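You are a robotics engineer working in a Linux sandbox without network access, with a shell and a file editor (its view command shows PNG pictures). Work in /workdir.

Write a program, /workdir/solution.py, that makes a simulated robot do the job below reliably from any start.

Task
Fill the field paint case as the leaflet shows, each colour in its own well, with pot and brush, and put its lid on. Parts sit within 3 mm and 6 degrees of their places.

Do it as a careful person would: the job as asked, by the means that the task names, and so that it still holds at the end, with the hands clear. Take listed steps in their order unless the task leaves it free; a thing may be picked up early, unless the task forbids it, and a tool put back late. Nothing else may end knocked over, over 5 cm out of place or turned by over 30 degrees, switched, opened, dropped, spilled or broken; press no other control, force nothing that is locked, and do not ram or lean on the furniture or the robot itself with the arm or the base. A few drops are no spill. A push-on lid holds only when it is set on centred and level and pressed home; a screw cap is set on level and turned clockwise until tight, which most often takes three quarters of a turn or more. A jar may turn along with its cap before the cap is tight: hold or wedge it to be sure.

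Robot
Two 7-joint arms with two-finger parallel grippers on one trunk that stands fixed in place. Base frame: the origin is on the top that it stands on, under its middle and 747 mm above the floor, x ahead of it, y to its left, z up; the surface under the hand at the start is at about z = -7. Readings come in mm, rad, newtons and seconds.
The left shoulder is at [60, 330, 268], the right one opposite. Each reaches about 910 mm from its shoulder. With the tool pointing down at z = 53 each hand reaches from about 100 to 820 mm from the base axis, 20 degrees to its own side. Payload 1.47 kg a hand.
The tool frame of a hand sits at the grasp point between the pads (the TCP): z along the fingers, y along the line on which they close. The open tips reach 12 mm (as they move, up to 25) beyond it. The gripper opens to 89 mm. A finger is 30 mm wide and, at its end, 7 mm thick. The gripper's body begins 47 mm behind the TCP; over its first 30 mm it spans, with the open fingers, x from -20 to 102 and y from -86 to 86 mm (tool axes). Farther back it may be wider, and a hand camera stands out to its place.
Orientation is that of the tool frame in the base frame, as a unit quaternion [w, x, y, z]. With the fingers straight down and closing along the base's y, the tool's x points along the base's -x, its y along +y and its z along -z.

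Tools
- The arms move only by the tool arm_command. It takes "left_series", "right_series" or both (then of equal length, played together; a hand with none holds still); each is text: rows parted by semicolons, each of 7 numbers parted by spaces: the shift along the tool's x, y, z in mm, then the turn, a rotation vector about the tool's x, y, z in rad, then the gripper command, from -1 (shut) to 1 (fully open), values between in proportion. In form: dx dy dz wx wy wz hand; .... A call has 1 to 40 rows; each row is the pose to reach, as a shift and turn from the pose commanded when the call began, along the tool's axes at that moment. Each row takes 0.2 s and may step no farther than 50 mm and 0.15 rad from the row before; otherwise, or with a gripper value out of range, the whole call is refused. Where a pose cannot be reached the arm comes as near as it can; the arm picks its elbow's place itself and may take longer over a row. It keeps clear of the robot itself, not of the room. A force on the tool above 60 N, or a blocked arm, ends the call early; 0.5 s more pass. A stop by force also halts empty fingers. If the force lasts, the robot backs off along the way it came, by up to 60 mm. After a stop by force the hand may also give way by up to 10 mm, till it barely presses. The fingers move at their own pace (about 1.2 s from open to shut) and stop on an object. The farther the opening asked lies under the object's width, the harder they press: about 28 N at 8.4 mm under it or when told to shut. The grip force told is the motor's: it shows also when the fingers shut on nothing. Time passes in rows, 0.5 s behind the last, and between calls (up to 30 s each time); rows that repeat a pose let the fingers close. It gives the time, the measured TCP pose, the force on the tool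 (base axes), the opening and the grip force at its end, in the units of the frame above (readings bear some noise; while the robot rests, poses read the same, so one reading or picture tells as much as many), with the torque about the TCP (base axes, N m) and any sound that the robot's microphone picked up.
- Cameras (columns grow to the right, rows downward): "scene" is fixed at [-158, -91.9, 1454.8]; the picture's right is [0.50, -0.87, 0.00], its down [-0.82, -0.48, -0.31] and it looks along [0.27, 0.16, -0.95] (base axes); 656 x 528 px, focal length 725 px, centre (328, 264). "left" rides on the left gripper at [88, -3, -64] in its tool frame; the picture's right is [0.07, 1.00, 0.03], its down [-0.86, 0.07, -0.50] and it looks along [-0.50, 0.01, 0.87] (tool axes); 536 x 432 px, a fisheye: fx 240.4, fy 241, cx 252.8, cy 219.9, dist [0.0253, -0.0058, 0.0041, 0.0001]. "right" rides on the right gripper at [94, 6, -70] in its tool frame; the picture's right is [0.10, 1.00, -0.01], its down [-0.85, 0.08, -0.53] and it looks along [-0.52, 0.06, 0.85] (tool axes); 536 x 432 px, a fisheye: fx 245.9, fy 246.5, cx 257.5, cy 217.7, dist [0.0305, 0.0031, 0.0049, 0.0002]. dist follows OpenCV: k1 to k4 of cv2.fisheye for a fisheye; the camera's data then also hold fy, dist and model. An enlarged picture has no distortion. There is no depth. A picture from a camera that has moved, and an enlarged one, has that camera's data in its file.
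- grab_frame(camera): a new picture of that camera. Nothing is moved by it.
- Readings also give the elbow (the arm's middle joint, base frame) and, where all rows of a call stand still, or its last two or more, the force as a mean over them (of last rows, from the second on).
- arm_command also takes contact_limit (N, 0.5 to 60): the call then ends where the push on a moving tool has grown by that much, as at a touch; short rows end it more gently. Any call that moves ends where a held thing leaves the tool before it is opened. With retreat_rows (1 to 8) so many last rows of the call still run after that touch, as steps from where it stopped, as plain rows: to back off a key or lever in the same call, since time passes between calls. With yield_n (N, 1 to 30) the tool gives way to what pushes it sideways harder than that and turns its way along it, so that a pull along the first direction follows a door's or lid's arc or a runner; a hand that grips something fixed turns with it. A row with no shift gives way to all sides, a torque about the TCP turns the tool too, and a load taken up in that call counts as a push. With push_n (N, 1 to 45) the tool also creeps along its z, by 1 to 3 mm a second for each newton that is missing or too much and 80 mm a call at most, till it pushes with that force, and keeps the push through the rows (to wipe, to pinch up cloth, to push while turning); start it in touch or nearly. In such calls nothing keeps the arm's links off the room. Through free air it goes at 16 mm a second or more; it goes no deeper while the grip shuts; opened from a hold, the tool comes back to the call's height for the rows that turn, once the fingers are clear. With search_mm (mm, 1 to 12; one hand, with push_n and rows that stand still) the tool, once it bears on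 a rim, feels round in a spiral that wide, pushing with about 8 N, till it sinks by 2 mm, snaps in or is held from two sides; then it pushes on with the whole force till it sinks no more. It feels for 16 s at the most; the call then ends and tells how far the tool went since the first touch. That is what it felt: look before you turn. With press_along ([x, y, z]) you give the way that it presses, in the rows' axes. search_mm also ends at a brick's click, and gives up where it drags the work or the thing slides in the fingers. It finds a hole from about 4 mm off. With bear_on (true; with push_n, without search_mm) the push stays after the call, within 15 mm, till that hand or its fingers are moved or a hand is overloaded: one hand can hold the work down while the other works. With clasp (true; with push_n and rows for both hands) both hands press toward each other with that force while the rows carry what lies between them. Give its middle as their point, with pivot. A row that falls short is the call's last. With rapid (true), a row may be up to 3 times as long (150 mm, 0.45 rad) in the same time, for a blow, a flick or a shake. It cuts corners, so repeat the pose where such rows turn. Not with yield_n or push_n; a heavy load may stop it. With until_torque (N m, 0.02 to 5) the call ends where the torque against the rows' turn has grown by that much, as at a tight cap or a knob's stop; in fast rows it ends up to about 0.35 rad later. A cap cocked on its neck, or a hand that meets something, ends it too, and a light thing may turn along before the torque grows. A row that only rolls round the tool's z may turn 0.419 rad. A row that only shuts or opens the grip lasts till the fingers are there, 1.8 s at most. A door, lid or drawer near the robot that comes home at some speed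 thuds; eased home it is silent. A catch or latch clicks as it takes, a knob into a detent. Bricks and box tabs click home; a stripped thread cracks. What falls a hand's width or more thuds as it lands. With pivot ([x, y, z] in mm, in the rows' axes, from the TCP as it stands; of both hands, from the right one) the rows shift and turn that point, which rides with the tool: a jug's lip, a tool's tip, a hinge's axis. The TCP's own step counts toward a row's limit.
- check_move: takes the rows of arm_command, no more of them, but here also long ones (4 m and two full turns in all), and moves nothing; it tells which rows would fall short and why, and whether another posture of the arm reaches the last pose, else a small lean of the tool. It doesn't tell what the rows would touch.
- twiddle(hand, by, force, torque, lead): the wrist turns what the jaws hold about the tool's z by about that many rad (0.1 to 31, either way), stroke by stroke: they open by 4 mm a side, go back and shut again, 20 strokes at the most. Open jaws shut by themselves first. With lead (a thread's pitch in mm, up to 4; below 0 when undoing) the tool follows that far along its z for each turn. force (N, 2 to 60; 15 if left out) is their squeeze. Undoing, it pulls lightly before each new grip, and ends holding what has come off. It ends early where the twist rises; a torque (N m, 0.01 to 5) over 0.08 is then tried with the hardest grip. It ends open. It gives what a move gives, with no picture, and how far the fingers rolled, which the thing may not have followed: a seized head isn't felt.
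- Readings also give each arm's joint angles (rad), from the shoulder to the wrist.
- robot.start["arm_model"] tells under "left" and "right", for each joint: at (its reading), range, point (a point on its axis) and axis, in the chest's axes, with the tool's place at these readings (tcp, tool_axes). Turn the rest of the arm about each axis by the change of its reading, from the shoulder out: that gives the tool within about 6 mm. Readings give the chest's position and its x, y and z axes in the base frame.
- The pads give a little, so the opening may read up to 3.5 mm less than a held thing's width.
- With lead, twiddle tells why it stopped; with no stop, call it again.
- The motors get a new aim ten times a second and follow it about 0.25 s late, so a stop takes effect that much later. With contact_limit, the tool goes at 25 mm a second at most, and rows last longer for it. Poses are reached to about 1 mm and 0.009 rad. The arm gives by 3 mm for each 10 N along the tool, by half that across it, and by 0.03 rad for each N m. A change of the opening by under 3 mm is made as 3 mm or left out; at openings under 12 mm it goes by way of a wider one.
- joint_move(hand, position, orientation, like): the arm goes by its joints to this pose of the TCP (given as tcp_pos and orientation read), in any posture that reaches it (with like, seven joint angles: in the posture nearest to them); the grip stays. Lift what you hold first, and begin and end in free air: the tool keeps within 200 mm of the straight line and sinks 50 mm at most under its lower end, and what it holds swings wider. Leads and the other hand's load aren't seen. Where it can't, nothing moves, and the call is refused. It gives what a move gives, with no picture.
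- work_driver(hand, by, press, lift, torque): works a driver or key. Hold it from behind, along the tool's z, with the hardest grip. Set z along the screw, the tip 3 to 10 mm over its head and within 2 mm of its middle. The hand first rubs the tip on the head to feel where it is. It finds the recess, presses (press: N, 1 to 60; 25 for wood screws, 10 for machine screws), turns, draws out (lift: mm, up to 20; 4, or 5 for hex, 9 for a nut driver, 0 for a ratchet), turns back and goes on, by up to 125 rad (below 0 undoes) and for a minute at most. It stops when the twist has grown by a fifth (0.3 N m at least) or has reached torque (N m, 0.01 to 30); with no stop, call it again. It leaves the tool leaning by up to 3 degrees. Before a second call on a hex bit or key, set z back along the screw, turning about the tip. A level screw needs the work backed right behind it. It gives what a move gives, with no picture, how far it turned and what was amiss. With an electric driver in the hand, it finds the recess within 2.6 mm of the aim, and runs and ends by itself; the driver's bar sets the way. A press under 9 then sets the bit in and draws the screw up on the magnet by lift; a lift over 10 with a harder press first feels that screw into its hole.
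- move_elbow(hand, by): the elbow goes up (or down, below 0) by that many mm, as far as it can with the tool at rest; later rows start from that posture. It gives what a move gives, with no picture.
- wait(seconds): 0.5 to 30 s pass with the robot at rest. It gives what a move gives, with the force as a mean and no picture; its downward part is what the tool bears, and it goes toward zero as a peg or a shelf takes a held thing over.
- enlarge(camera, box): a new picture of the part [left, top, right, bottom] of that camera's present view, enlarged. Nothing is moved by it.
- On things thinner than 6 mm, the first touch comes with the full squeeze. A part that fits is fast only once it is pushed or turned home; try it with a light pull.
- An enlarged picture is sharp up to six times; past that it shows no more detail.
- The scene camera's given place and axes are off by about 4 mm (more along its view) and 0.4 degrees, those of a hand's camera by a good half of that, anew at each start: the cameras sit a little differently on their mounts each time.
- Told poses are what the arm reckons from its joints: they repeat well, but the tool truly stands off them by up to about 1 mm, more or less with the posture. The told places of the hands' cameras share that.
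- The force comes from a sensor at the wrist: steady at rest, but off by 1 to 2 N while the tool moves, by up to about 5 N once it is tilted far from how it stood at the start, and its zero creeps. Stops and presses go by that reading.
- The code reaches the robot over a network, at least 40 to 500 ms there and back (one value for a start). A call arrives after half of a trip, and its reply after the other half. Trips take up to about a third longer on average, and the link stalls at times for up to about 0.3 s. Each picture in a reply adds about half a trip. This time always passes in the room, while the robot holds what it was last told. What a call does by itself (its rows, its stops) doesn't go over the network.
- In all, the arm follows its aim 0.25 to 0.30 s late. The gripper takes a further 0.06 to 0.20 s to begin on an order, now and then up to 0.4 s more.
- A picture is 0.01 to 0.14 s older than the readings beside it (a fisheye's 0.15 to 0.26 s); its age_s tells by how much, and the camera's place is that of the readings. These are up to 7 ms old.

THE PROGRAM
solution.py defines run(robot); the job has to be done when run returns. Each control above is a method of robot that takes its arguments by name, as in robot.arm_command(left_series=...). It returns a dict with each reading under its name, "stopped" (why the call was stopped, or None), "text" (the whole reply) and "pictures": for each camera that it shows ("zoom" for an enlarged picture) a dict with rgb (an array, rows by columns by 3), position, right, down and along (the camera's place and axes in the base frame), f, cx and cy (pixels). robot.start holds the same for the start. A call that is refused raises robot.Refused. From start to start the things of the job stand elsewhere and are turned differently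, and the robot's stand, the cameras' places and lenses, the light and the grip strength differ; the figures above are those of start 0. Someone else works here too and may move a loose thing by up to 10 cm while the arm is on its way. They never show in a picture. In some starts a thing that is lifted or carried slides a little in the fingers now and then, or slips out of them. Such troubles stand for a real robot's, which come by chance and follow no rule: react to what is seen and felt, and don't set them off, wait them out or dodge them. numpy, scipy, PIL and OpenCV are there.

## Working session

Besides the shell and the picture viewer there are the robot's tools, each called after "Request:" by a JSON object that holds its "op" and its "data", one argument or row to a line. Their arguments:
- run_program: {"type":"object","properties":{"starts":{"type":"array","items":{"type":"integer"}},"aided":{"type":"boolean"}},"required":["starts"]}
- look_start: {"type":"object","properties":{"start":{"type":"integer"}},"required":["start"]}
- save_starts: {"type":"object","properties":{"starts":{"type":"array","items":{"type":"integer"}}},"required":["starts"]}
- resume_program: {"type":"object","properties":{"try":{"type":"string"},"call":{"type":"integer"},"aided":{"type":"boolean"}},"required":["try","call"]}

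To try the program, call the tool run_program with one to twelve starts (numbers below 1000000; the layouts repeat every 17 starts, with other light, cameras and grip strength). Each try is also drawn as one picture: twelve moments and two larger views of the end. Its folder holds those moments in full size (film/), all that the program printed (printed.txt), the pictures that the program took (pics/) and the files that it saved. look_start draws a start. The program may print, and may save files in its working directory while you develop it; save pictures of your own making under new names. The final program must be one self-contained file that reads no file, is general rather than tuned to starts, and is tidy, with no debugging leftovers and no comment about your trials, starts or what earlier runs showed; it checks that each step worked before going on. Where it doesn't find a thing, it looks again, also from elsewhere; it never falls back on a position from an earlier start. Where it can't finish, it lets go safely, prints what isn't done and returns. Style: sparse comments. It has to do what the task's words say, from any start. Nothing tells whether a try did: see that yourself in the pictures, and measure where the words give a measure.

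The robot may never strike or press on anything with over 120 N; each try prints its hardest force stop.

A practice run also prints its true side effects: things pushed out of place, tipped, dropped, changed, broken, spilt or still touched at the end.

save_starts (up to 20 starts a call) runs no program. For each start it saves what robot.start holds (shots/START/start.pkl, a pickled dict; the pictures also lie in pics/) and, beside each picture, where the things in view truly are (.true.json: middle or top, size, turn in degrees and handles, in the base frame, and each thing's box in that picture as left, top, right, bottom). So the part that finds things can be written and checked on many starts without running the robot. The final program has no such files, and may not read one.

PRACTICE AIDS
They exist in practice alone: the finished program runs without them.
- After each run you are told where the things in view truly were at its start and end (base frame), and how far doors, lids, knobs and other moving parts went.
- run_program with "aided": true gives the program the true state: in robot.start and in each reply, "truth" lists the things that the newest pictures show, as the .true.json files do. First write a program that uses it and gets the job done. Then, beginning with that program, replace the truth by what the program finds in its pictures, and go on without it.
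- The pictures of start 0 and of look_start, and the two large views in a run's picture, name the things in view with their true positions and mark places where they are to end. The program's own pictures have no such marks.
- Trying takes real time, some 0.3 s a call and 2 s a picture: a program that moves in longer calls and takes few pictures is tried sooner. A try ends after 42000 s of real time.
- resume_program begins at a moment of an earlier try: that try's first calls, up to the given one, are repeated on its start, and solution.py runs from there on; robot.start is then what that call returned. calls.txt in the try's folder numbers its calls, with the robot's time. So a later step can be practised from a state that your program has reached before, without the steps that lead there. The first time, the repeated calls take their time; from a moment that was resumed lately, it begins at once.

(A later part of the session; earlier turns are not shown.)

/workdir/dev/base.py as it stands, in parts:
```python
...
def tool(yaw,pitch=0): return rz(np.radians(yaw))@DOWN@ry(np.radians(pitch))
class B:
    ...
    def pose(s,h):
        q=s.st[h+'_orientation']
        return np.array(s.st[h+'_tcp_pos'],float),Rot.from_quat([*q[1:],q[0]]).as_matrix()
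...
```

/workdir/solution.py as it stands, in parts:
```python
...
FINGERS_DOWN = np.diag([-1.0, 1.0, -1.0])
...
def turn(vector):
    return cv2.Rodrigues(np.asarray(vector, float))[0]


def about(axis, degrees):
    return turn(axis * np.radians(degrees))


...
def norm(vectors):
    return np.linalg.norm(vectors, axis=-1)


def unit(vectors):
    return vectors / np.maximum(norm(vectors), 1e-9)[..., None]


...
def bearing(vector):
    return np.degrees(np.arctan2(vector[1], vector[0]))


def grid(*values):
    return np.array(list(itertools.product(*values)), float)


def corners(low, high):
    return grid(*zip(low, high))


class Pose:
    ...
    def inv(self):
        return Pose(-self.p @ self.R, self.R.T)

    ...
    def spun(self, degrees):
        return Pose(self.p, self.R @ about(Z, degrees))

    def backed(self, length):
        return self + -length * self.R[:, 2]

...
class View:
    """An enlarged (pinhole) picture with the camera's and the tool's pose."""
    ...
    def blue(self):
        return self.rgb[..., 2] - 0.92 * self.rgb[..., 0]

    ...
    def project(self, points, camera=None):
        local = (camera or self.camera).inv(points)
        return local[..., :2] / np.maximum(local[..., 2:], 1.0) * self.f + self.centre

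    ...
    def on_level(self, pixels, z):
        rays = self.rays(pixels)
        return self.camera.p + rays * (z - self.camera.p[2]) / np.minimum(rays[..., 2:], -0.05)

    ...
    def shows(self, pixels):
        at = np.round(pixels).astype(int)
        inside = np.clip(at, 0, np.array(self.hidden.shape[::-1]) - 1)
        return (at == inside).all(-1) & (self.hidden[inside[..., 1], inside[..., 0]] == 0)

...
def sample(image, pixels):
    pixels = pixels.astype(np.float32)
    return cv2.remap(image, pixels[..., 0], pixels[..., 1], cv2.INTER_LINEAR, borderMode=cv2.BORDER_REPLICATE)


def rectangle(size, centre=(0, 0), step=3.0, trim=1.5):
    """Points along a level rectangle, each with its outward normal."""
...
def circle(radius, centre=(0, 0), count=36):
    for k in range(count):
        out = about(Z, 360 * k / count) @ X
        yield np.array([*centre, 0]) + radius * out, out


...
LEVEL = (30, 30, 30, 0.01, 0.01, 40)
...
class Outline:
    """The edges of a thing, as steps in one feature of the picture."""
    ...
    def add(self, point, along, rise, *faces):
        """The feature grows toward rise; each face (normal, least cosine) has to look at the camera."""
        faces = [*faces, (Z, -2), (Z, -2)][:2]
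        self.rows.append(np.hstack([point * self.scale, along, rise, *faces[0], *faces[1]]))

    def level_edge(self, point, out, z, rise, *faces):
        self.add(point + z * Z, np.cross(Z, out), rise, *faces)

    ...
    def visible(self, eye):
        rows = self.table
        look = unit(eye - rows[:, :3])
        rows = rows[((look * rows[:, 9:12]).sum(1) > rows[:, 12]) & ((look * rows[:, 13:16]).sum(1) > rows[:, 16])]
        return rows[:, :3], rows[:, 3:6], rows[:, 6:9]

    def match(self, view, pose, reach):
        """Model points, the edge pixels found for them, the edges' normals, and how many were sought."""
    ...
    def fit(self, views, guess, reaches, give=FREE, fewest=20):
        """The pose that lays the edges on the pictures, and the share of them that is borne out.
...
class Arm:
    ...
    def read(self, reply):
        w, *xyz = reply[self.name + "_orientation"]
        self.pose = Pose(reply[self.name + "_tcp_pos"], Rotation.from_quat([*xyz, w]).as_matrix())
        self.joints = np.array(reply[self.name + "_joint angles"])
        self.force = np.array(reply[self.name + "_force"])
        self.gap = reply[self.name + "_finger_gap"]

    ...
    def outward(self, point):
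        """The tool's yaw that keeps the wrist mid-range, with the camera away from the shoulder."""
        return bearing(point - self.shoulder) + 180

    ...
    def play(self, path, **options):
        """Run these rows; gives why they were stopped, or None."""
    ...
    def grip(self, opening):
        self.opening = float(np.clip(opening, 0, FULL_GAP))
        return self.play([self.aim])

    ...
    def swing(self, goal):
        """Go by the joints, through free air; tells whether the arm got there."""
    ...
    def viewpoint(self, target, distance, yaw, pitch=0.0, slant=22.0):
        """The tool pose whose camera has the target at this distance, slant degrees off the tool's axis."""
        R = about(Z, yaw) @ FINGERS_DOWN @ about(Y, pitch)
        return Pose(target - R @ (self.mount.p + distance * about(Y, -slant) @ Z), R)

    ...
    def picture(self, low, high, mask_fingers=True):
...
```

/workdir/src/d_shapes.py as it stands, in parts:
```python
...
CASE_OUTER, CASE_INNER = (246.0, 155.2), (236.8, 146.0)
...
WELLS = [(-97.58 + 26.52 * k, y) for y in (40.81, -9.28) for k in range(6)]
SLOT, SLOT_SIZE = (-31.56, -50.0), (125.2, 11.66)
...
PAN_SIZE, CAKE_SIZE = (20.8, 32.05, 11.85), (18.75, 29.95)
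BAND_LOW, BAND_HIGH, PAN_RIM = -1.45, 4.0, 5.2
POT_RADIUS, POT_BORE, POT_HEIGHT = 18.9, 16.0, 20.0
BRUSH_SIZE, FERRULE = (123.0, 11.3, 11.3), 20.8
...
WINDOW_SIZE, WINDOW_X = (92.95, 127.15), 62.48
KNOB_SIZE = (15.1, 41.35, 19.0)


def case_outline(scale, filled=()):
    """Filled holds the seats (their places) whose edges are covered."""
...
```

```bash
cd /workdir; tail -n +10 runs/009_start13/printed.txt | sed 's/  */ /g' | head -26
```

```text
32.0 [-0.8 0.3 0.3]
yaw -79.02275360797208
 held [ 0.72 -0.31 -0.46 0.03 -0.24 0.05] 0.85 case [ 0.24 0.03 -0.04 0. -0. -0. ] 0.86
straight 0 0 [ 0.16 0.58 4.81 0.04 -0.08 -0.21] F [-0.2 0.2 -0.3] -> [-0.02 0.21 2.41 0.04 -0.08 -0.05] F [-2.4 -2.3 7.4]
 held [ 0.87 -0.18 -0.52 0.51 -0.3 0.42] 0.92 case [-0.01 -0.03 0.06 0. -0. -0.02] 0.89
straight 0.6 0 [ 0.71 -0.04 4.39 -0.12 -0.07 -0.23] F [-0.3 0.1 -0.6] -> [ 0.31 0.38 2.4 -0.04 -0.16 -0.14] F [-2.3 -2. 7.1]
 held [ 0.86 -0.23 -0.49 0.48 -0.28 0.31] 0.88 case [ 0.03 -0.05 0.15 0. -0. 0.03] 0.89
straight -0.6 0 [-0.96 0.01 4.38 -0.15 -0.05 0.13] F [-0.5 0.1 -0.7] -> [-1.39 1. 3.17 0.11 0.17 0.2 ] F [-1.7 -1.2 7. ]
 held [ 0.78 -0.33 -0.3 0.36 -0.2 -0.01] 0.85 case [ 0.09 0.24 0.14 0. -0. -0.01] 0.87
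straight 1.2 0 [ 1.24 -0.19 4.92 -0.27 0.02 -0.1 ] F [-0.2 0. -0.4] -> [ 0.98 0.25 2.02 -0.12 -0.15 -0.1 ] F [-3. -1.6 6.7]
 held [ 0.73 -0.28 -0.17 0.38 -0.19 -0.27] 0.85 case [-0.1 0.15 -0.03 0. -0. 0.01] 0.88
straight -1.2 0 [-1.38 0.71 4.98 -0.09 0.02 0.04] F [ 0. 0. -0.4] -> [-1.4 0.78 2.88 -0.17 0.11 0.04] F [-0.9 -1.1 7. ]
 held [ 0.73 -0.3 -0.12 0.56 -0.1 -0.05] 0.85 case [-0.01 -0.13 -0.01 0. -0. -0. ] 0.90
straight 0 0.6 [-0.08 0.1 4.75 -0.08 0.12 0.26] F [-0.2 0.1 -0.4] -> [ 0.28 0.45 2.75 0.14 -0.14 0.26] F [-2.9 -2. 7.4]
 held [ 0.74 -0.28 -0.08 0.69 -0.17 -0.04] 0.83 case [-0.07 0.1 0.01 0. -0. -0.01] 0.88
straight 0 -0.6 [ 0.05 -1.33 5.08 0.06 0.05 -0.13] F [ 0. 0. -0.3] -> [ 0.45 -0.29 1.88 0.06 0.05 -0.13] F [-0.9 -2.6 5.9]
 held [ 0.97 -0.04 -0.23 0.9 -0.28 0.2 ] 0.85 case [ 0.17 -0.35 -0.08 0. -0. -0.02] 0.87
straight 0 1.2 [ 0.26 1.05 5. 0.27 -0.05 0.13] F [ 0. 0.2 -0.4] -> [-0.04 0.69 2.2 0.03 0.05 -0.03] F [-2.7 -2. 7. ]
 held [ 0.94 -0.05 -0.14 1.47 -0.29 0.6 ] 0.86 case [-0.5 0.24 0.02 0. -0. 0.03] 0.89
straight 0 -1.2 [-0.15 -1.52 4.98 0.18 -0.17 -0.07] F [-0.2 0. -0.7] -> [ 0.31 -0.7 2.38 0.18 -0.17 -0.07] F [-0.7 -2.4 5.6]
 held [ 0.93 -0.07 -0.11 1.44 -0.27 0.65] 0.88 case [ 0.23 0.08 -0.01 0. -0. -0.03] 0.88
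corner -1 0 0 0 F [ 0. 0.3 -0.3] F [ 1.3 -2.9 0.8] [-0.61 -1.3 1.92 -0.07 0.12 0.01] F [ 3.4 -2.1 -0.8] -> [-0.1 -0.79 0.12 -0.07 0.12 0.01] F [-1.1 0.4 0.4]
 held [ 0.73 -0.3 0.11 0.74 -0.15 0.04] 0.84 case [-1.1 -0.72 0.02 0. -0. 0.03] 0.90
corner 1 0.8 0.8 0 F [ 0.3 0.4 -0.6] F [-3.5 1.2 0.1] [ 1.95 1.1 2.02 -0.13 0.17 -0.21] F [-3.1 2.4 0. ] -> [ 1.74 0.36 0.32 -0.05 0.09 -0.12] F [ 0.1 0.2 -0.3]
 held [ 0.77 -0.28 0.07 0.68 -0.21 -0.02] 0.84 case [ 0.86 0.99 -0.09 0. -0. -0.18] 0.89
corner -1 0.8 0.8 0 F [ 0. 0.2 -0.6] F [ 1. -1.8 -0.5] [ 0.11 -0.41 1.67 0.28 -0.09 -0.1 ] F [ 0.1 -0.7 -0.1] -> [ 0.71 -0.32 0.07 0.05 0.02 0.06] F [-2.6 1.1 -0.4]
```

```bash
cd /workdir
cat > src/e_find.py <<'E'
# ---------------------------------------------------------------- finding things

def plan_slopes(views, outline, z, low, high, cell):
    """Directions of the feature's slopes on a map of the level z, from all these views."""
    xs, ys = np.meshgrid(np.arange(low[0], high[0], cell), np.arange(low[1], high[1], cell))
    places = np.dstack([xs, ys, np.full_like(xs, z)])
    total, count = np.zeros((*xs.shape, 2), np.float32), np.zeros(xs.shape, np.float32)
    for view in views:
        pixels = view.project(places)
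        shown = cv2.erode(view.shows(pixels).astype(np.uint8), np.ones((5, 5)))
        if not shown.any():
            continue
        blur = 0.6 * cell * np.median(view.density(places[shown > 0]))
        level = sample(cv2.GaussianBlur(getattr(view, outline.feature), (0, 0), blur), pixels)
        slopes = np.dstack([cv2.Sobel(level, -1, 1, 0), cv2.Sobel(level, -1, 0, 1)]) / 4
        total += slopes / np.hypot(norm(slopes), outline.contrast)[..., None] * shown[..., None]
        count += shown
    return total / np.maximum(count, 1)[..., None]


def likely_places(views, outline, z, low, high, cell, yaws, count=4):
    """Level poses within these bounds at which the outline agrees best with the pictures."""
    points, _, rise = outline.visible(1e4 * Z)
    half = int(norm(points[:, :2]).max() / cell) + 2
    slopes = plan_slopes(views, outline, z + np.median(points[:, 2]),
                         np.subtract(low[:2], half * cell), np.add(high[:2], (half + 1) * cell), cell)
    best, best_yaw = -np.inf, 0.0
    for yaw in yaws:
        R = about(Z, yaw)
        at = np.round(points @ R.T / cell).astype(int) + half
        stamp = np.zeros((2 * half + 1, 2 * half + 1, 2), np.float32)
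        np.add.at(stamp, (at[:, 1], at[:, 0]), (rise @ R.T)[:, :2])
        score = cv2.matchTemplate(slopes, stamp, cv2.TM_CCORR)
        best, best_yaw = np.maximum(best, score), np.where(score > best, yaw, best_yaw)
    for _ in range(count):
        row, column = np.unravel_index(best.argmax(), best.shape)
        yield Pose([low[0] + column * cell, low[1] + row * cell, z], about(Z, best_yaw[row, column]))
        cv2.circle(best, (int(column), int(row)), int(14 / cell), -1e6, -1)


def best_of(fits):
    return max(fits, key=lambda fit: fit[1], default=(None, 0.0))


def four_corners(contour):
    hull = cv2.convexHull(contour).astype(np.float32)
    if len(hull) < 4:
        return None
    quad = cv2.approxPolyN(hull, 4).reshape(-1, 2)
    return quad if cv2.contourArea(contour) > 0.72 * cv2.contourArea(quad) else None


def even_patches(view, z):
    """Corners of the evenly coloured patches that could be a face of a pan."""
    density = view.density(view.on_level(np.array(view.hidden.shape[::-1]) / 2, z))
    blur = max(0.3, 0.25 * density)
    tone = np.log(cv2.GaussianBlur(view.rgb, (0, 0), blur) + 50)
    slope = np.hypot(cv2.Sobel(tone, -1, 1, 0), cv2.Sobel(tone, -1, 0, 1)).max(2) * np.hypot(1, blur) / 8
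    for limit in (0.045, 0.02):
        count, labels, boxes, middles = cv2.connectedComponentsWithStats(np.uint8(slope < limit), connectivity=4)
        areas = boxes[:, 4] / view.density(view.on_level(middles, z)) ** 2
        for label in np.flatnonzero((areas > 25) & (areas < 1200) & (np.arange(count) > 0)):
            patch = cv2.dilate(np.uint8(labels == label), np.ones((3, 3)), iterations=int(1.5 + blur))
            quad = four_corners(cv2.findContours(patch, cv2.RETR_EXTERNAL, cv2.CHAIN_APPROX_SIMPLE)[0][0])
            if quad is not None and view.shows(quad).all():
                yield quad


def pan_guesses(view, quad, z, scale):
    """Poses of a pan that would show such a patch at about this height."""
    flat = view.on_level(quad, z)
    sides = sorted([flat[1] - flat[0] + flat[2] - flat[3], flat[2] - flat[1] + flat[3] - flat[0]], key=norm)
    short, long = norm(np.array(sides)) / 2 / scale
    if not 13 < long < 48:
        return
    half = np.array(PAN_SIZE) * scale / 2
    face = Pose(flat.mean(0), about(Z, bearing(sides[1]) - 90))
    if 14 < short < 24 and 25 < long < 36:
        yield face + -half[2] * Z
        yield face @ Pose(-half[2] * Z, about(Y, 180))
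    if short < 9:
        lying = Pose(-half[0] * Z, about(Y, 90)) if long > 25 else Pose(-half[1] * Z, about(Y, 90) @ about(Z, 90))
        for spin in (0, 180):
            yield face.spun(spin) @ lying @ Pose(-(BAND_LOW + BAND_HIGH) / 2 * Z)
    if 6 < short < 34:
        cake = np.array([[1, 1, 0], [1, -1, 0], [-1, -1, 0], [-1, 1, 0]]) * [*CAKE_SIZE, 0] * scale / 2
        clockwise = quad if cv2.contourArea(quad, True) > 0 else quad[::-1]
        for first in (0, 1):
            image = (np.roll(clockwise, first, 0) - view.centre) / view.f
            for spin in cv2.solvePnPGeneric(cake, image, np.eye(3), None, flags=cv2.SOLVEPNP_IPPE)[1]:
                guess = Pose(face.p, view.camera.R @ turn(spin))
                misfit = norm(view.project(guess(cake)) - np.roll(clockwise, first, 0)).max()
                if misfit < 3 * view.density(face.p):
                    yield guess.backed(PAN_RIM * scale)


def pan_colour(view, pose, scale):
    """The paint's colour as a share of the pan's own white, or None where too little shows."""
    look = unit(pose.inv(view.camera.p))
    if look[2] > 0.45:
        paint = grid(np.linspace(-7, 7, 5), np.linspace(-12, 12, 7), [PAN_RIM + 0.5])
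        rim = rectangle(np.add(CAKE_SIZE, 1.15), step=2)
        white = [point + PAN_RIM * Z for point, out in rim if out @ look > -0.45]
    else:
        side = [point for point, out in rectangle(PAN_SIZE[:2], step=2, trim=3) if out @ look > 0.3]
        paint, white = [p + 1.3 * Z for p in side], [p - 3.2 * Z for p in side]
    if not len(white):
        return None
    paint, white = (view.colours(pose(np.multiply(points, scale))) for points in (paint, white))
    if min(len(paint), len(white)) < 5:
        return None
    return np.median(paint, 0) / np.maximum(np.median(white, 0), 1)


def colour_gaps(first, second):
    """Squared differences between two lists of colours; hue counts for more than lightness."""
    def spread(colours):
        colours = np.array(colours)
        mean = colours.mean(1, keepdims=True)
        return np.c_[(colours - mean) / (mean + 0.35), 1.3 * mean]
    return ((spread(first)[:, None] - spread(second)) ** 2).sum(2)


def read_plan(view):
    """The leaflet's picture from above: the wells' colours, the brush's way round and the picture's pose."""
    frame = np.uint8(view.blue > 0.16 * view.rgb[..., 2] + np.median(view.blue[view.white > np.median(view.white)]) / 4)
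    outer = np.float32([[-1, 1], [1, 1], [1, -1], [-1, -1]] * np.array(CASE_OUTER) / 2)
    found = []
    for contour in cv2.findContours(cv2.morphologyEx(frame, cv2.MORPH_CLOSE, np.ones((3, 3))),
                                    cv2.RETR_LIST, cv2.CHAIN_APPROX_SIMPLE)[0]:
        quad = four_corners(contour) if cv2.contourArea(contour) > 6000 else None
        if quad is None or not view.shows(quad).all():
            continue
        for first in range(4):
            image = np.roll(quad if cv2.contourArea(quad, True) > 0 else quad[::-1], first, 0)
            mapping = cv2.getPerspectiveTransform(outer, image)

            def printed(xs, ys):
                places = grid(xs, ys).reshape(len(xs), len(ys), 2)
                return sample(view.rgb, cv2.perspectiveTransform(places, mapping))

            def tint(xs, ys):
                return printed(xs, ys) / np.maximum(printed(xs, [-36, -34, -32]).mean(1, keepdims=True), 1)

            columns = [np.array([c for c in x + np.linspace(-6, 6, 9) if abs(c) > 10]) for x, _ in WELLS]
            swatches = [tint(xs, y + np.linspace(-11, 11, 9)) for xs, (_, y) in zip(columns, WELLS)]
            colours = [np.median(swatch, (0, 1)) for swatch in swatches]
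            unevenness = np.mean([swatch.std(1).mean() for swatch in swatches])
            distinct = (colour_gaps(colours, colours) + np.eye(12)).min() > 0.01
            if distinct and unevenness < 0.03:
                ends = [tint(SLOT[0] + side * np.linspace(30, 52, 6), [SLOT[1]]).mean((0, 1)) for side in (-1, 1)]
                tip_to_pot = ends[0][0] / ends[0][1] > ends[1][0] / ends[1][1]
                _, spin, shift = cv2.solvePnP(np.c_[outer, np.zeros(4)] * PLAN_SCALE, (image - view.centre) / view.f,
                                              np.eye(3), None, flags=cv2.SOLVEPNP_IPPE)
                found.append(((colours, tip_to_pot, view.camera @ Pose(shift.ravel(), turn(spin))),
                              cv2.contourArea(quad)))
    return best_of(found)[0]


def calibrate(views, poses, mount, scale=None):
    """The camera's true mount, the case's pose and (if not given) its scale, from several views of it."""
    outline, first = case_outline(1.0), poses[0]
    matches = [outline.match(view, pose, 1.0)[:3] for view, pose in zip(views, poses)]

    def unpack(v):
        case = Pose(first.p + v[6:9], about(Z, first.yaw + v[9]))
        return mount @ Pose(v[:3], turn(v[3:6] / 100)), case, scale or 1 + v[10] / 100

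    def misses(v):
        new_mount, case, size = unpack(v)
        rows = [((view.project(case(size * points), view.tool @ new_mount) - pixels) * normals).sum(1)
                / view.density(first.p) for view, (points, pixels, normals) in zip(views, matches)]
        return np.concatenate(rows + [0.03 * v])

    result = least_squares(misses, np.zeros(11), loss="soft_l1", f_scale=0.2)
    return *unpack(result.x), np.percentile(abs(result.fun), 88)


E
cat >> src/d_shapes.py <<'E'
def pot_outline(scale):
    outline = Outline("white", scale, 4.0)
    for radius, rise in ((POT_RADIUS, -1), (POT_BORE, 1)):
        for point, out in circle(radius, count=48):
            outline.level_edge(point, out, POT_HEIGHT / 2 - 0.3, rise * out)
    return outline


def brush_outline(scale):
    """The red handle: its silhouette, its end and its border with the ferrule."""
    outline = Outline("red", scale, 6.0)
    end, radius = BRUSH_SIZE[0] / 2, BRUSH_SIZE[1] / 2
    for angle in range(0, 360, 10):
        out = about(X, angle) @ Z
        for x in np.arange(8 - end, FERRULE - 2, 3):
            outline.add(x * X + radius * out, X, -out, (out, -0.087), (-out, -0.087))
        outline.add(FERRULE * X + radius * out, np.cross(X, out), -X, (out, 0.55))
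        outline.add(-end * X + 0.62 * radius * out, np.cross(X, out), X, (out, 0.55), (X, 0))
        outline.add(-end * X + 0.62 * radius * out, np.cross(X, out), X, (-out, 0.55), (-X, 0))
    return outline


E
python3 - <<'E'
s=open('/workdir/src/d_shapes.py').read()
s=s.replace("KNOB_SIZE = (15.1, 41.35, 19.0)\n","KNOB_SIZE = (15.1, 41.35, 19.0)\nPLAN_SCALE = 0.44\n")
open('/workdir/src/d_shapes.py','w').write(s)
E
cat > dev/exp3.py <<'E'
def run(robot):
    arms = {n: Arm(robot, n) for n in ('right', 'left')}
    out = {'views': []}
    def keep(tag, arm, v):
        out['views'].append(dict(tag=tag, arm=arm.name, rgb=np.uint8(v.raw), f=v.f, cx=v.centre[0] + .5, cy=v.centre[1] + .5, cam=(v.camera.p, v.camera.R), tool=(v.tool.p, v.tool.R), hidden=np.packbits(v.hidden)))
        return v
    init = View.__init__
    def init2(self, picture, *a): init(self, picture, *a); self.raw = picture['rgb']
    View.__init__ = init2
    def station(arm, heading, radius, z): return arm.shoulder * [1, 1, 0] + about(Z, arm.sense * heading) @ X * radius + z * Z
    def park(arm, c):
        p = station(arm, arm.sense * bearing(c - arm.shoulder) - 95, 300, 230)
        print('park', arm.name, arm.swing(Pose(p, about(Z, arm.outward(p)) @ FINGERS_DOWN)))
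    park(arms['left'], np.array([300, 0, 0]))
    arm = arms['right']; t = station(arm, 55, 370, 14)
    print(arm.swing(arm.viewpoint(t, 450, arm.outward(t), 15, 15)))
    v = keep('over', arm, arm.picture((-.8, -1.1), (.8, .3)))
    O = case_outline(1.0)
    fits = [O.fit([v], g, (8, 4, 2, 1), LEVEL) for g in likely_places([v], O, 14, (100, -500), (600, 600), 2.5, range(0, 360, 4))]
    print([(f[0].p, round(f[0].yaw), round(f[1], 2)) for f in fits])
    case = best_of(fits)[0]; box = corners([-130, -84, 0], [130, 84, 18]); s = None; plan = None
    for name, other in (('right', 'left'), ('left', 'right')):
        arm = arms[name]; park(arms[other], case.p)
        views, poses = [], []
        for dist, yaw, pitches in ((190, -75, (0, -15, 15, -30)), (280, 0, (0, -10, -20)), (190, 0, (-28, 28)), (190, 0, (8, 0, -8, -16)), (190, 75, (0, -15, 15, -30))):
            if not any(arm.swing(arm.viewpoint(case.p, dist, arm.outward(case.p) + yaw, pitch)) for pitch in pitches): print('no view'); continue
            arm.play([arm.aim]); v = keep('calib', arm, arm.look(case(box)))
            p, q = O.fit([v], case, (8, 4, 2, 1)); print(p.p, '%.2f' % q); views.append(v); poses.append(p)
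        old = arm.mount
        arm.mount, case, s, miss = calibrate(views, poses, arm.mount, s); print('calib', arm.mount.p - old.p, case.p, case.yaw, s * 246, miss)
        if plan is None:
            t = case([170, 272, 27])
            for dy in (0, 20, -20):
                if arm.swing(arm.viewpoint(t, 260, case.yaw + 90 + dy, -20)):
                    v = keep('leaf', arm, arm.picture((-.5, -.6), (.5, .35))); plan = read_plan(v); print('plan', plan and (plan[1], (case.inv @ plan[2]).p, plan[2].tilt)); break
        for heading, radius in ((65, 190), (45, 450), (5, 450), (0, 190), (-35, 450), (-65, 190), (-75, 450)):
            t = station(arm, heading, radius, case.p[2] - 5)
            if abs(case.inv(t)[0] - 30) > 560: continue
            if not any(arm.swing(arm.viewpoint(t, 350, arm.outward(t), pitch, 15)) for pitch in (12, 0, -8, -16)): print('no station', heading, radius); continue
            v = keep('survey', arm, arm.picture((-.56, -.85), (.56, .27)))
            for n, th in list(robot.truth.items()):
                if ('pan' in n or 'pot' in n or 'brush' in n) and n not in [k['tag'] for k in out['views']]:
                    pts = np.array(th['centre']) + corners([-1, -1, -.2], [1, 1, .2]) * (65 if 'brush' in n else 20)
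                    if v.shows(v.project(pts)).all(): keep(n, arm, arm.look(pts))
    out.update(truth=robot.truth, case=(case.p, case.R), scale=s)
    import pickle; pickle.dump(out, open('views.pkl', 'wb'))
E
cat src/[a-e]*.py dev/exp3.py dev/tail.py > solution.py; df -h /workdir | tail -1
```

```text
/dev/vda        252G  1.7G   80G   3% /
```

Request:
{"op": "run_program", "data": {
  "starts": [0,1,11],
  "aided": true
}}

```text
start 0: the program ran to its end; ended at 75 s after 72 calls; force stops 0; side effects: none; picture: runs/010_start0/film.png
truly, at the start (base frame, mm): large yellow paint pan middle [131.0, 149.0, -1.0], turned 134.0 degrees; large orange paint pan middle [308.0, 296.0, 10.0], turned -134.0 degrees; large red paint pan middle [309.0, 206.0, 10.0], turned 67.0 degrees; large pink paint pan middle [265.0, -249.0, 10.0], turned -129.0 degrees; large purple paint pan middle [219.0, -309.0, 10.0], turned -14.0 degrees; large blue paint pan middle [186.0, 231.0, 7.0], turned -86.0 degrees; large teal paint pan middle [293.0, -126.0, 10.0], turned -165.0 degrees; large green paint pan middle [85.0, -115.0, -1.0], turned 13.0 degrees; large beige paint pan middle [103.0, -185.0, -1.0], turned -125.0 degrees; large brown paint pan middle [242.0, 408.0, 8.0], turned -47.0 degrees; large grey paint pan middle [171.0, -78.0, -1.0], turned 161.0 degrees; large black paint pan middle [359.0, 411.0, 6.0], turned 133.0 degrees; steel water pot middle [447.0, 307.0, 14.0], turned -21.0 degrees; red travel brush middle [420.0, 151.0, 15.0], turned 89.0 degrees; paint case lid middle [433.0, -238.0, 19.0], turned 90.0 degrees; paint case leaflet middle [621.0, 6.0, 125.0], turned -91.0 degrees
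truly, at the end (base frame, mm): large yellow paint pan middle [131.0, 149.0, -1.0], turned 134.0 degrees; large orange paint pan middle [308.0, 296.0, 10.0], turned -134.0 degrees; large red paint pan middle [309.0, 206.0, 10.0], turned 67.0 degrees; large pink paint pan middle [265.0, -249.0, 10.0], turned -129.0 degrees; large purple paint pan middle [219.0, -309.0, 10.0], turned -14.0 degrees; large blue paint pan middle [186.0, 231.0, 7.0], turned -86.0 degrees; large teal paint pan middle [293.0, -126.0, 10.0], turned -165.0 degrees; large green paint pan middle [85.0, -115.0, -1.0], turned 13.0 degrees; large beige paint pan middle [103.0, -185.0, -1.0], turned -125.0 degrees; large brown paint pan middle [242.0, 408.0, 8.0], turned -47.0 degrees; large grey paint pan middle [171.0, -78.0, -1.0], turned 161.0 degrees; large black paint pan middle [359.0, 411.0, 6.0], turned 133.0 degrees; steel water pot middle [447.0, 307.0, 14.0], turned -21.0 degrees; red travel brush middle [420.0, 151.0, 15.0], turned 89.0 degrees; paint case lid middle [433.0, -238.0, 19.0], turned 90.0 degrees; folded teal t-shirt middle [116.0, 725.0, 24.0], turned -90.0 degrees
park left True
True
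[(array([279.26,  43.68,  24.97]), -91, np.float64(0.67)), (array([312.73, 106.83,  21.7 ]), 89, np.float64(0.37)), (array([278.82,  17.56,  24.08]), -91, np.float64(0.47)), (array([279.81,  70.64,  24.06]), -91, np.float64(0.49))]
park left True
[281.07  46.98  16.74] 0.88
[279.89  47.68  19.15] 0.93
[280.22  48.08  21.09] 0.35
[278.98  45.92  16.45] 0.97
[279.43  44.86  16.51] 0.94
calib [ 2.7   1.08 -1.37] [280.54  45.75  12.14] -90.61836274969043 254.03786498099757 0.5406135519618611
plan (np.True_, array([170.12, 264.63,  25.64]), np.float64(60.344335723173984))
   #36 REFUSED joint_move: it found no way there; nothing moved
park right True
[280.32  48.84  17.71] 0.96
[278.87  44.78  20.59] 0.98
[279.99  43.63  17.92] 0.90
[277.8   46.21  17.53] 0.97
[280.44  42.69  18.01] 0.87
calib [ 4.23 -2.4  -0.23] [281.27  45.76  12.5 ] -90.88138438475326 254.03786498099757 0.4102505715390697
   #70 REFUSED joint_move: it found no way there; nothing moved
real 81 s, cpu 3 s

start 1: the program ran to its end; ended at 78 s after 74 calls; force stops 0; side effects: pressed on wallx- with the arm or base; picture: runs/010_start1/film.png
truly, at the start (base frame, mm): large yellow paint pan middle [305.0, 667.0, 7.0], turned 85.0 degrees; large orange paint pan middle [97.0, 122.0, 2.0], turned -118.0 degrees; large red paint pan middle [198.0, -51.0, 13.0], turned -71.0 degrees; large pink paint pan middle [286.0, 15.0, 13.0], turned 97.0 degrees; large purple paint pan middle [250.0, 134.0, 13.0], turned 126.0 degrees; large blue paint pan middle [362.0, 630.0, 13.0], turned 10.0 degrees; large teal paint pan middle [137.0, 482.0, 2.0], turned 35.0 degrees; large green paint pan middle [266.0, 522.0, 13.0], turned 5.0 degrees; large beige paint pan middle [331.0,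 493.0, 13.0], turned 39.0 degrees; large brown paint pan middle [249.0, 683.0, 7.0], turned 72.0 degrees; large grey paint pan middle [141.0, 28.0, 2.0], turned -73.0 degrees; large black paint pan middle [249.0, -85.0, 13.0], turned 15.0 degrees; steel water pot middle [459.0, 550.0, 17.0], turned 59.0 degrees; red travel brush middle [441.0, 396.0, 14.0], turned 102.0 degrees; paint case lid middle [404.0, 31.0, 22.0], turned 92.0 degrees; paint case leaflet middle [622.0, 248.0, 129.0], turned -94.0 degrees
truly, at the end (base frame, mm): large yellow paint pan middle [305.0, 667.0, 7.0], turned 85.0 degrees; large orange paint pan middle [97.0, 122.0, 2.0], turned -118.0 degrees; large red paint pan middle [198.0, -51.0, 13.0], turned -71.0 degrees; large pink paint pan middle [286.0, 15.0, 13.0], turned 97.0 degrees; large purple paint pan middle [250.0, 134.0, 13.0], turned 126.0 degrees; large blue paint pan middle [362.0, 630.0, 13.0], turned 10.0 degrees; large teal paint pan middle [137.0, 482.0, 2.0], turned 35.0 degrees; large green paint pan middle [266.0, 522.0, 13.0], turned 5.0 degrees; large beige paint pan middle [331.0, 493.0, 13.0], turned 39.0 degrees; large brown paint pan middle [249.0, 683.0, 7.0], turned 72.0 degrees; large grey paint pan middle [141.0, 28.0, 2.0], turned -73.0 degrees; large black paint pan middle [249.0, -85.0, 13.0], turned 15.0 degrees; steel water pot middle [459.0, 550.0, 17.0], turned 59.0 degrees; red travel brush middle [441.0, 396.0, 14.0], turned 102.0 degrees; paint case lid middle [404.0, 31.0, 22.0], turned 92.0 degrees; folded teal t-shirt middle [157.0, 993.0, 27.0], turned -93.0 degrees
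park left True
True
[(array([288.53, 297.81,  22.8 ]), -94, np.float64(0.83)), (array([286.63, 271.4 ,  22.75]), -94, np.float64(0.56)), (array([324.58, 358.56,  22.04]), 86, np.float64(0.6)), (array([320.97, 307.02,  20.24]), 86, np.float64(0.39))]
park left True
[286.22 303.27  17.59] 0.90
[287.63 291.68  19.54] 0.47
[288.29 304.63  17.74] 0.96
[288.25 305.1   17.55] 0.96
[285.63 292.47  17.53] 0.45
calib [ 0.7  -1.99 -3.09] [285.94 305.74  16.66] -94.86901776838853 251.3941754813799 0.4264455080358392
plan (np.True_, array([163.77, 266.03,  26.18]), np.float64(60.16101304934891))
   #22 t=32 STOP stopped (right hand): the arm was blocked (forearm on something outside); the commanded pose is now the measured one
   #23 t=34 STOP stopped (right hand): the arm was blocked (forearm on something outside); the commanded pose is now the measured one
park right True
[282.85 305.46  18.35] 0.86
[286.7  302.6   19.73] 0.91
[286.76 302.7   17.89] 0.81
[285.68 302.56  18.62] 0.82
[289.08 304.48  18.41] 0.90
calib [ 2.37 -3.42 -0.58] [286.18 305.82  15.44] -94.10548751092561 251.3941754813799 0.6237776178204648
   #69 REFUSED joint_move: it found no way there; nothing moved
real 82 s, cpu 3 s

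start 11: the program ran to its end; ended at 77 s after 73 calls; force stops 0; side effects: none; picture: runs/010_start11/film.png
truly, at the start (base frame, mm): large yellow paint pan middle [258.0, -123.0, 15.0], turned -28.0 degrees; large orange paint pan middle [323.0, 269.0, 15.0], turned -173.0 degrees; large red paint pan middle [264.0, -351.0, 15.0], turned -72.0 degrees; large pink paint pan middle [156.0, 25.0, 5.0], turned 89.0 degrees; large purple paint pan middle [283.0, 210.0, 15.0], turned 139.0 degrees; large blue paint pan middle [201.0, -316.0, 15.0], turned 40.0 degrees; large teal paint pan middle [42.0, 128.0, 5.0], turned -157.0 degrees; large green paint pan middle [192.0, -179.0, 15.0], turned 160.0 degrees; large beige paint pan middle [46.0, -167.0, 5.0], turned -171.0 degrees; large brown paint pan middle [269.0, 307.0, 15.0], turned -23.0 degrees; large grey paint pan middle [379.0, 367.0, 15.0], turned -67.0 degrees; large black paint pan middle [104.0, 135.0, 5.0], turned -32.0 degrees; steel water pot middle [475.0, 297.0, 19.0], turned 50.0 degrees; red travel brush middle [419.0, 139.0, 20.0], turned -93.0 degrees; paint case lid middle [407.0, -246.0, 24.0], turned 87.0 degrees; paint case leaflet middle [617.0, -9.0, 131.0], turned -93.0 degrees
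truly, at the end (base frame, mm): large yellow paint pan middle [258.0, -123.0, 15.0], turned -28.0 degrees; large orange paint pan middle [323.0, 269.0, 15.0], turned -173.0 degrees; large red paint pan middle [264.0, -351.0, 15.0], turned -72.0 degrees; large pink paint pan middle [156.0, 25.0, 5.0], turned 89.0 degrees; large purple paint pan middle [283.0, 210.0, 15.0], turned 139.0 degrees; large blue paint pan middle [201.0, -316.0, 15.0], turned 40.0 degrees; large teal paint pan middle [42.0, 128.0, 5.0], turned -157.0 degrees; large green paint pan middle [192.0, -179.0, 15.0], turned 160.0 degrees; large beige paint pan middle [46.0, -167.0, 5.0], turned -171.0 degrees; large brown paint pan middle [269.0, 307.0, 15.0], turned -23.0 degrees; large grey paint pan middle [379.0, 367.0, 15.0], turned -67.0 degrees; large black paint pan middle [104.0, 135.0, 5.0], turned -32.0 degrees; steel water pot middle [475.0, 297.0, 19.0], turned 50.0 degrees; red travel brush middle [419.0, 139.0, 20.0], turned -93.0 degrees; paint case lid middle [407.0, -246.0, 24.0], turned 87.0 degrees; folded teal t-shirt middle [133.0, 724.0, 30.0], turned -91.0 degrees
park left True
True
[(array([315.61, 102.84,  19.4 ]), 88, np.float64(0.3)), (array([280.14,  39.89,  24.9 ]), -93, np.float64(0.47)), (array([317.01, 129.45,  18.65]), 87, np.float64(0.27)), (array([313.22,  50.09,  16.19]), 88, np.float64(0.24))]
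park left True
[280.49  39.57  21.53] 0.67
[280.88  41.96  22.2 ] 0.81
[281.49  42.61  20.73] 0.83
[280.36  40.55  21.42] 0.78
[279.31  41.56  21.38] 0.79
calib [ 0.88 -0.79  2.19] [279.63  40.5   17.5 ] -92.31642442359386 249.10138221959903 0.6933183948251975
plan (np.True_, array([168.76, 261.64,  28.07]), np.float64(60.088378311469505))
   #36 REFUSED joint_move: it found no way there; nothing moved
park right True
[279.    37.83  23.62] 0.91
[282.46  38.87  24.94] 0.92
[284.28  37.2   21.85] 0.83
[282.14  39.91  23.97] 0.87
[281.93  43.33  23.66] 0.73
calib [-2.5   2.35  4.03] [279.72  40.95  17.55] -92.65740220888489 249.10138221959903 0.5003266581079165
   #71 REFUSED joint_move: it found no way there; nothing moved
real 87 s, cpu 3 s
```

```bash
cd /workdir; du -sh runs/*; cat runs/*_start1/printed.txt | cut -c1-250
```

```text
13M	runs/002_start13
19M	runs/004_start13
43M	runs/005_start13
36M	runs/006_start13
13M	runs/007_start13
17M	runs/008_start13
21M	runs/009_start13
53M	runs/010_start0
51M	runs/010_start1
53M	runs/010_start11
park left True
True
[(array([288.53, 297.81,  22.8 ]), -94, np.float64(0.83)), (array([286.63, 271.4 ,  22.75]), -94, np.float64(0.56)), (array([324.58, 358.56,  22.04]), 86, np.float64(0.6)), (array([320.97, 307.02,  20.24]), 86, np.float64(0.39))]
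park left True
[286.22 303.27  17.59] 0.90
[287.63 291.68  19.54] 0.47
[288.29 304.63  17.74] 0.96
[288.25 305.1   17.55] 0.96
[285.63 292.47  17.53] 0.45
calib [ 0.7  -1.99 -3.09] [285.94 305.74  16.66] -94.86901776838853 251.3941754813799 0.4264455080358392
plan (np.True_, array([163.77, 266.03,  26.18]), np.float64(60.16101304934891))
   #22 t=32 STOP stopped (right hand): the arm was blocked (forearm on something outside); the commanded pose is now the measured one
   #23 t=34 STOP stopped (right hand): the arm was blocked (forearm on something outside); the commanded pose is now the measured one
park right True
[282.85 305.46  18.35] 0.86
[286.7  302.6   19.73] 0.91
[286.76 302.7   17.89] 0.81
[285.68 302.56  18.62] 0.82
[289.08 304.48  18.41] 0.90
calib [ 2.37 -3.42 -0.58] [286.18 305.82  15.44] -94.10548751092561 251.3941754813799 0.6237776178204648
   #69 REFUSED joint_move: it found no way there; nothing moved
real 82 s, cpu 3 s
```

```bash
cd /workdir; ls; ls src dev runs; wc -l src/*.py dev/*.py; nproc; free -g
```

```text
all.txt
dev
dump.py
pics
runs
shots
solution.py
src
start0
dev:
base.py
exp1.py
exp2.py
exp3.py
geo.py
geo2.py
geo3.py
mont.py
rect.py
tail.py

runs:
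002_start13
004_start13
005_start13
006_start13
007_start13
008_start13
009_start13
010_start0
010_start1
010_start11

src:
a_core.py
b_view.py
c_arm.py
d_shapes.py
e_find.py
  138 src/a_core.py
  171 src/b_view.py
  149 src/c_arm.py
   96 src/d_shapes.py
  178 src/e_find.py
   59 dev/base.py
   61 dev/exp1.py
   72 dev/exp2.py
   46 dev/exp3.py
   91 dev/geo.py
   52 dev/geo2.py
   34 dev/geo3.py
   12 dev/mont.py
   26 dev/rect.py
   28 dev/tail.py
 1213 total
2
               total        used        free      shared  buff/cache   available
Mem:               3           0           3           0           0           3
Swap:              0           0           0
```

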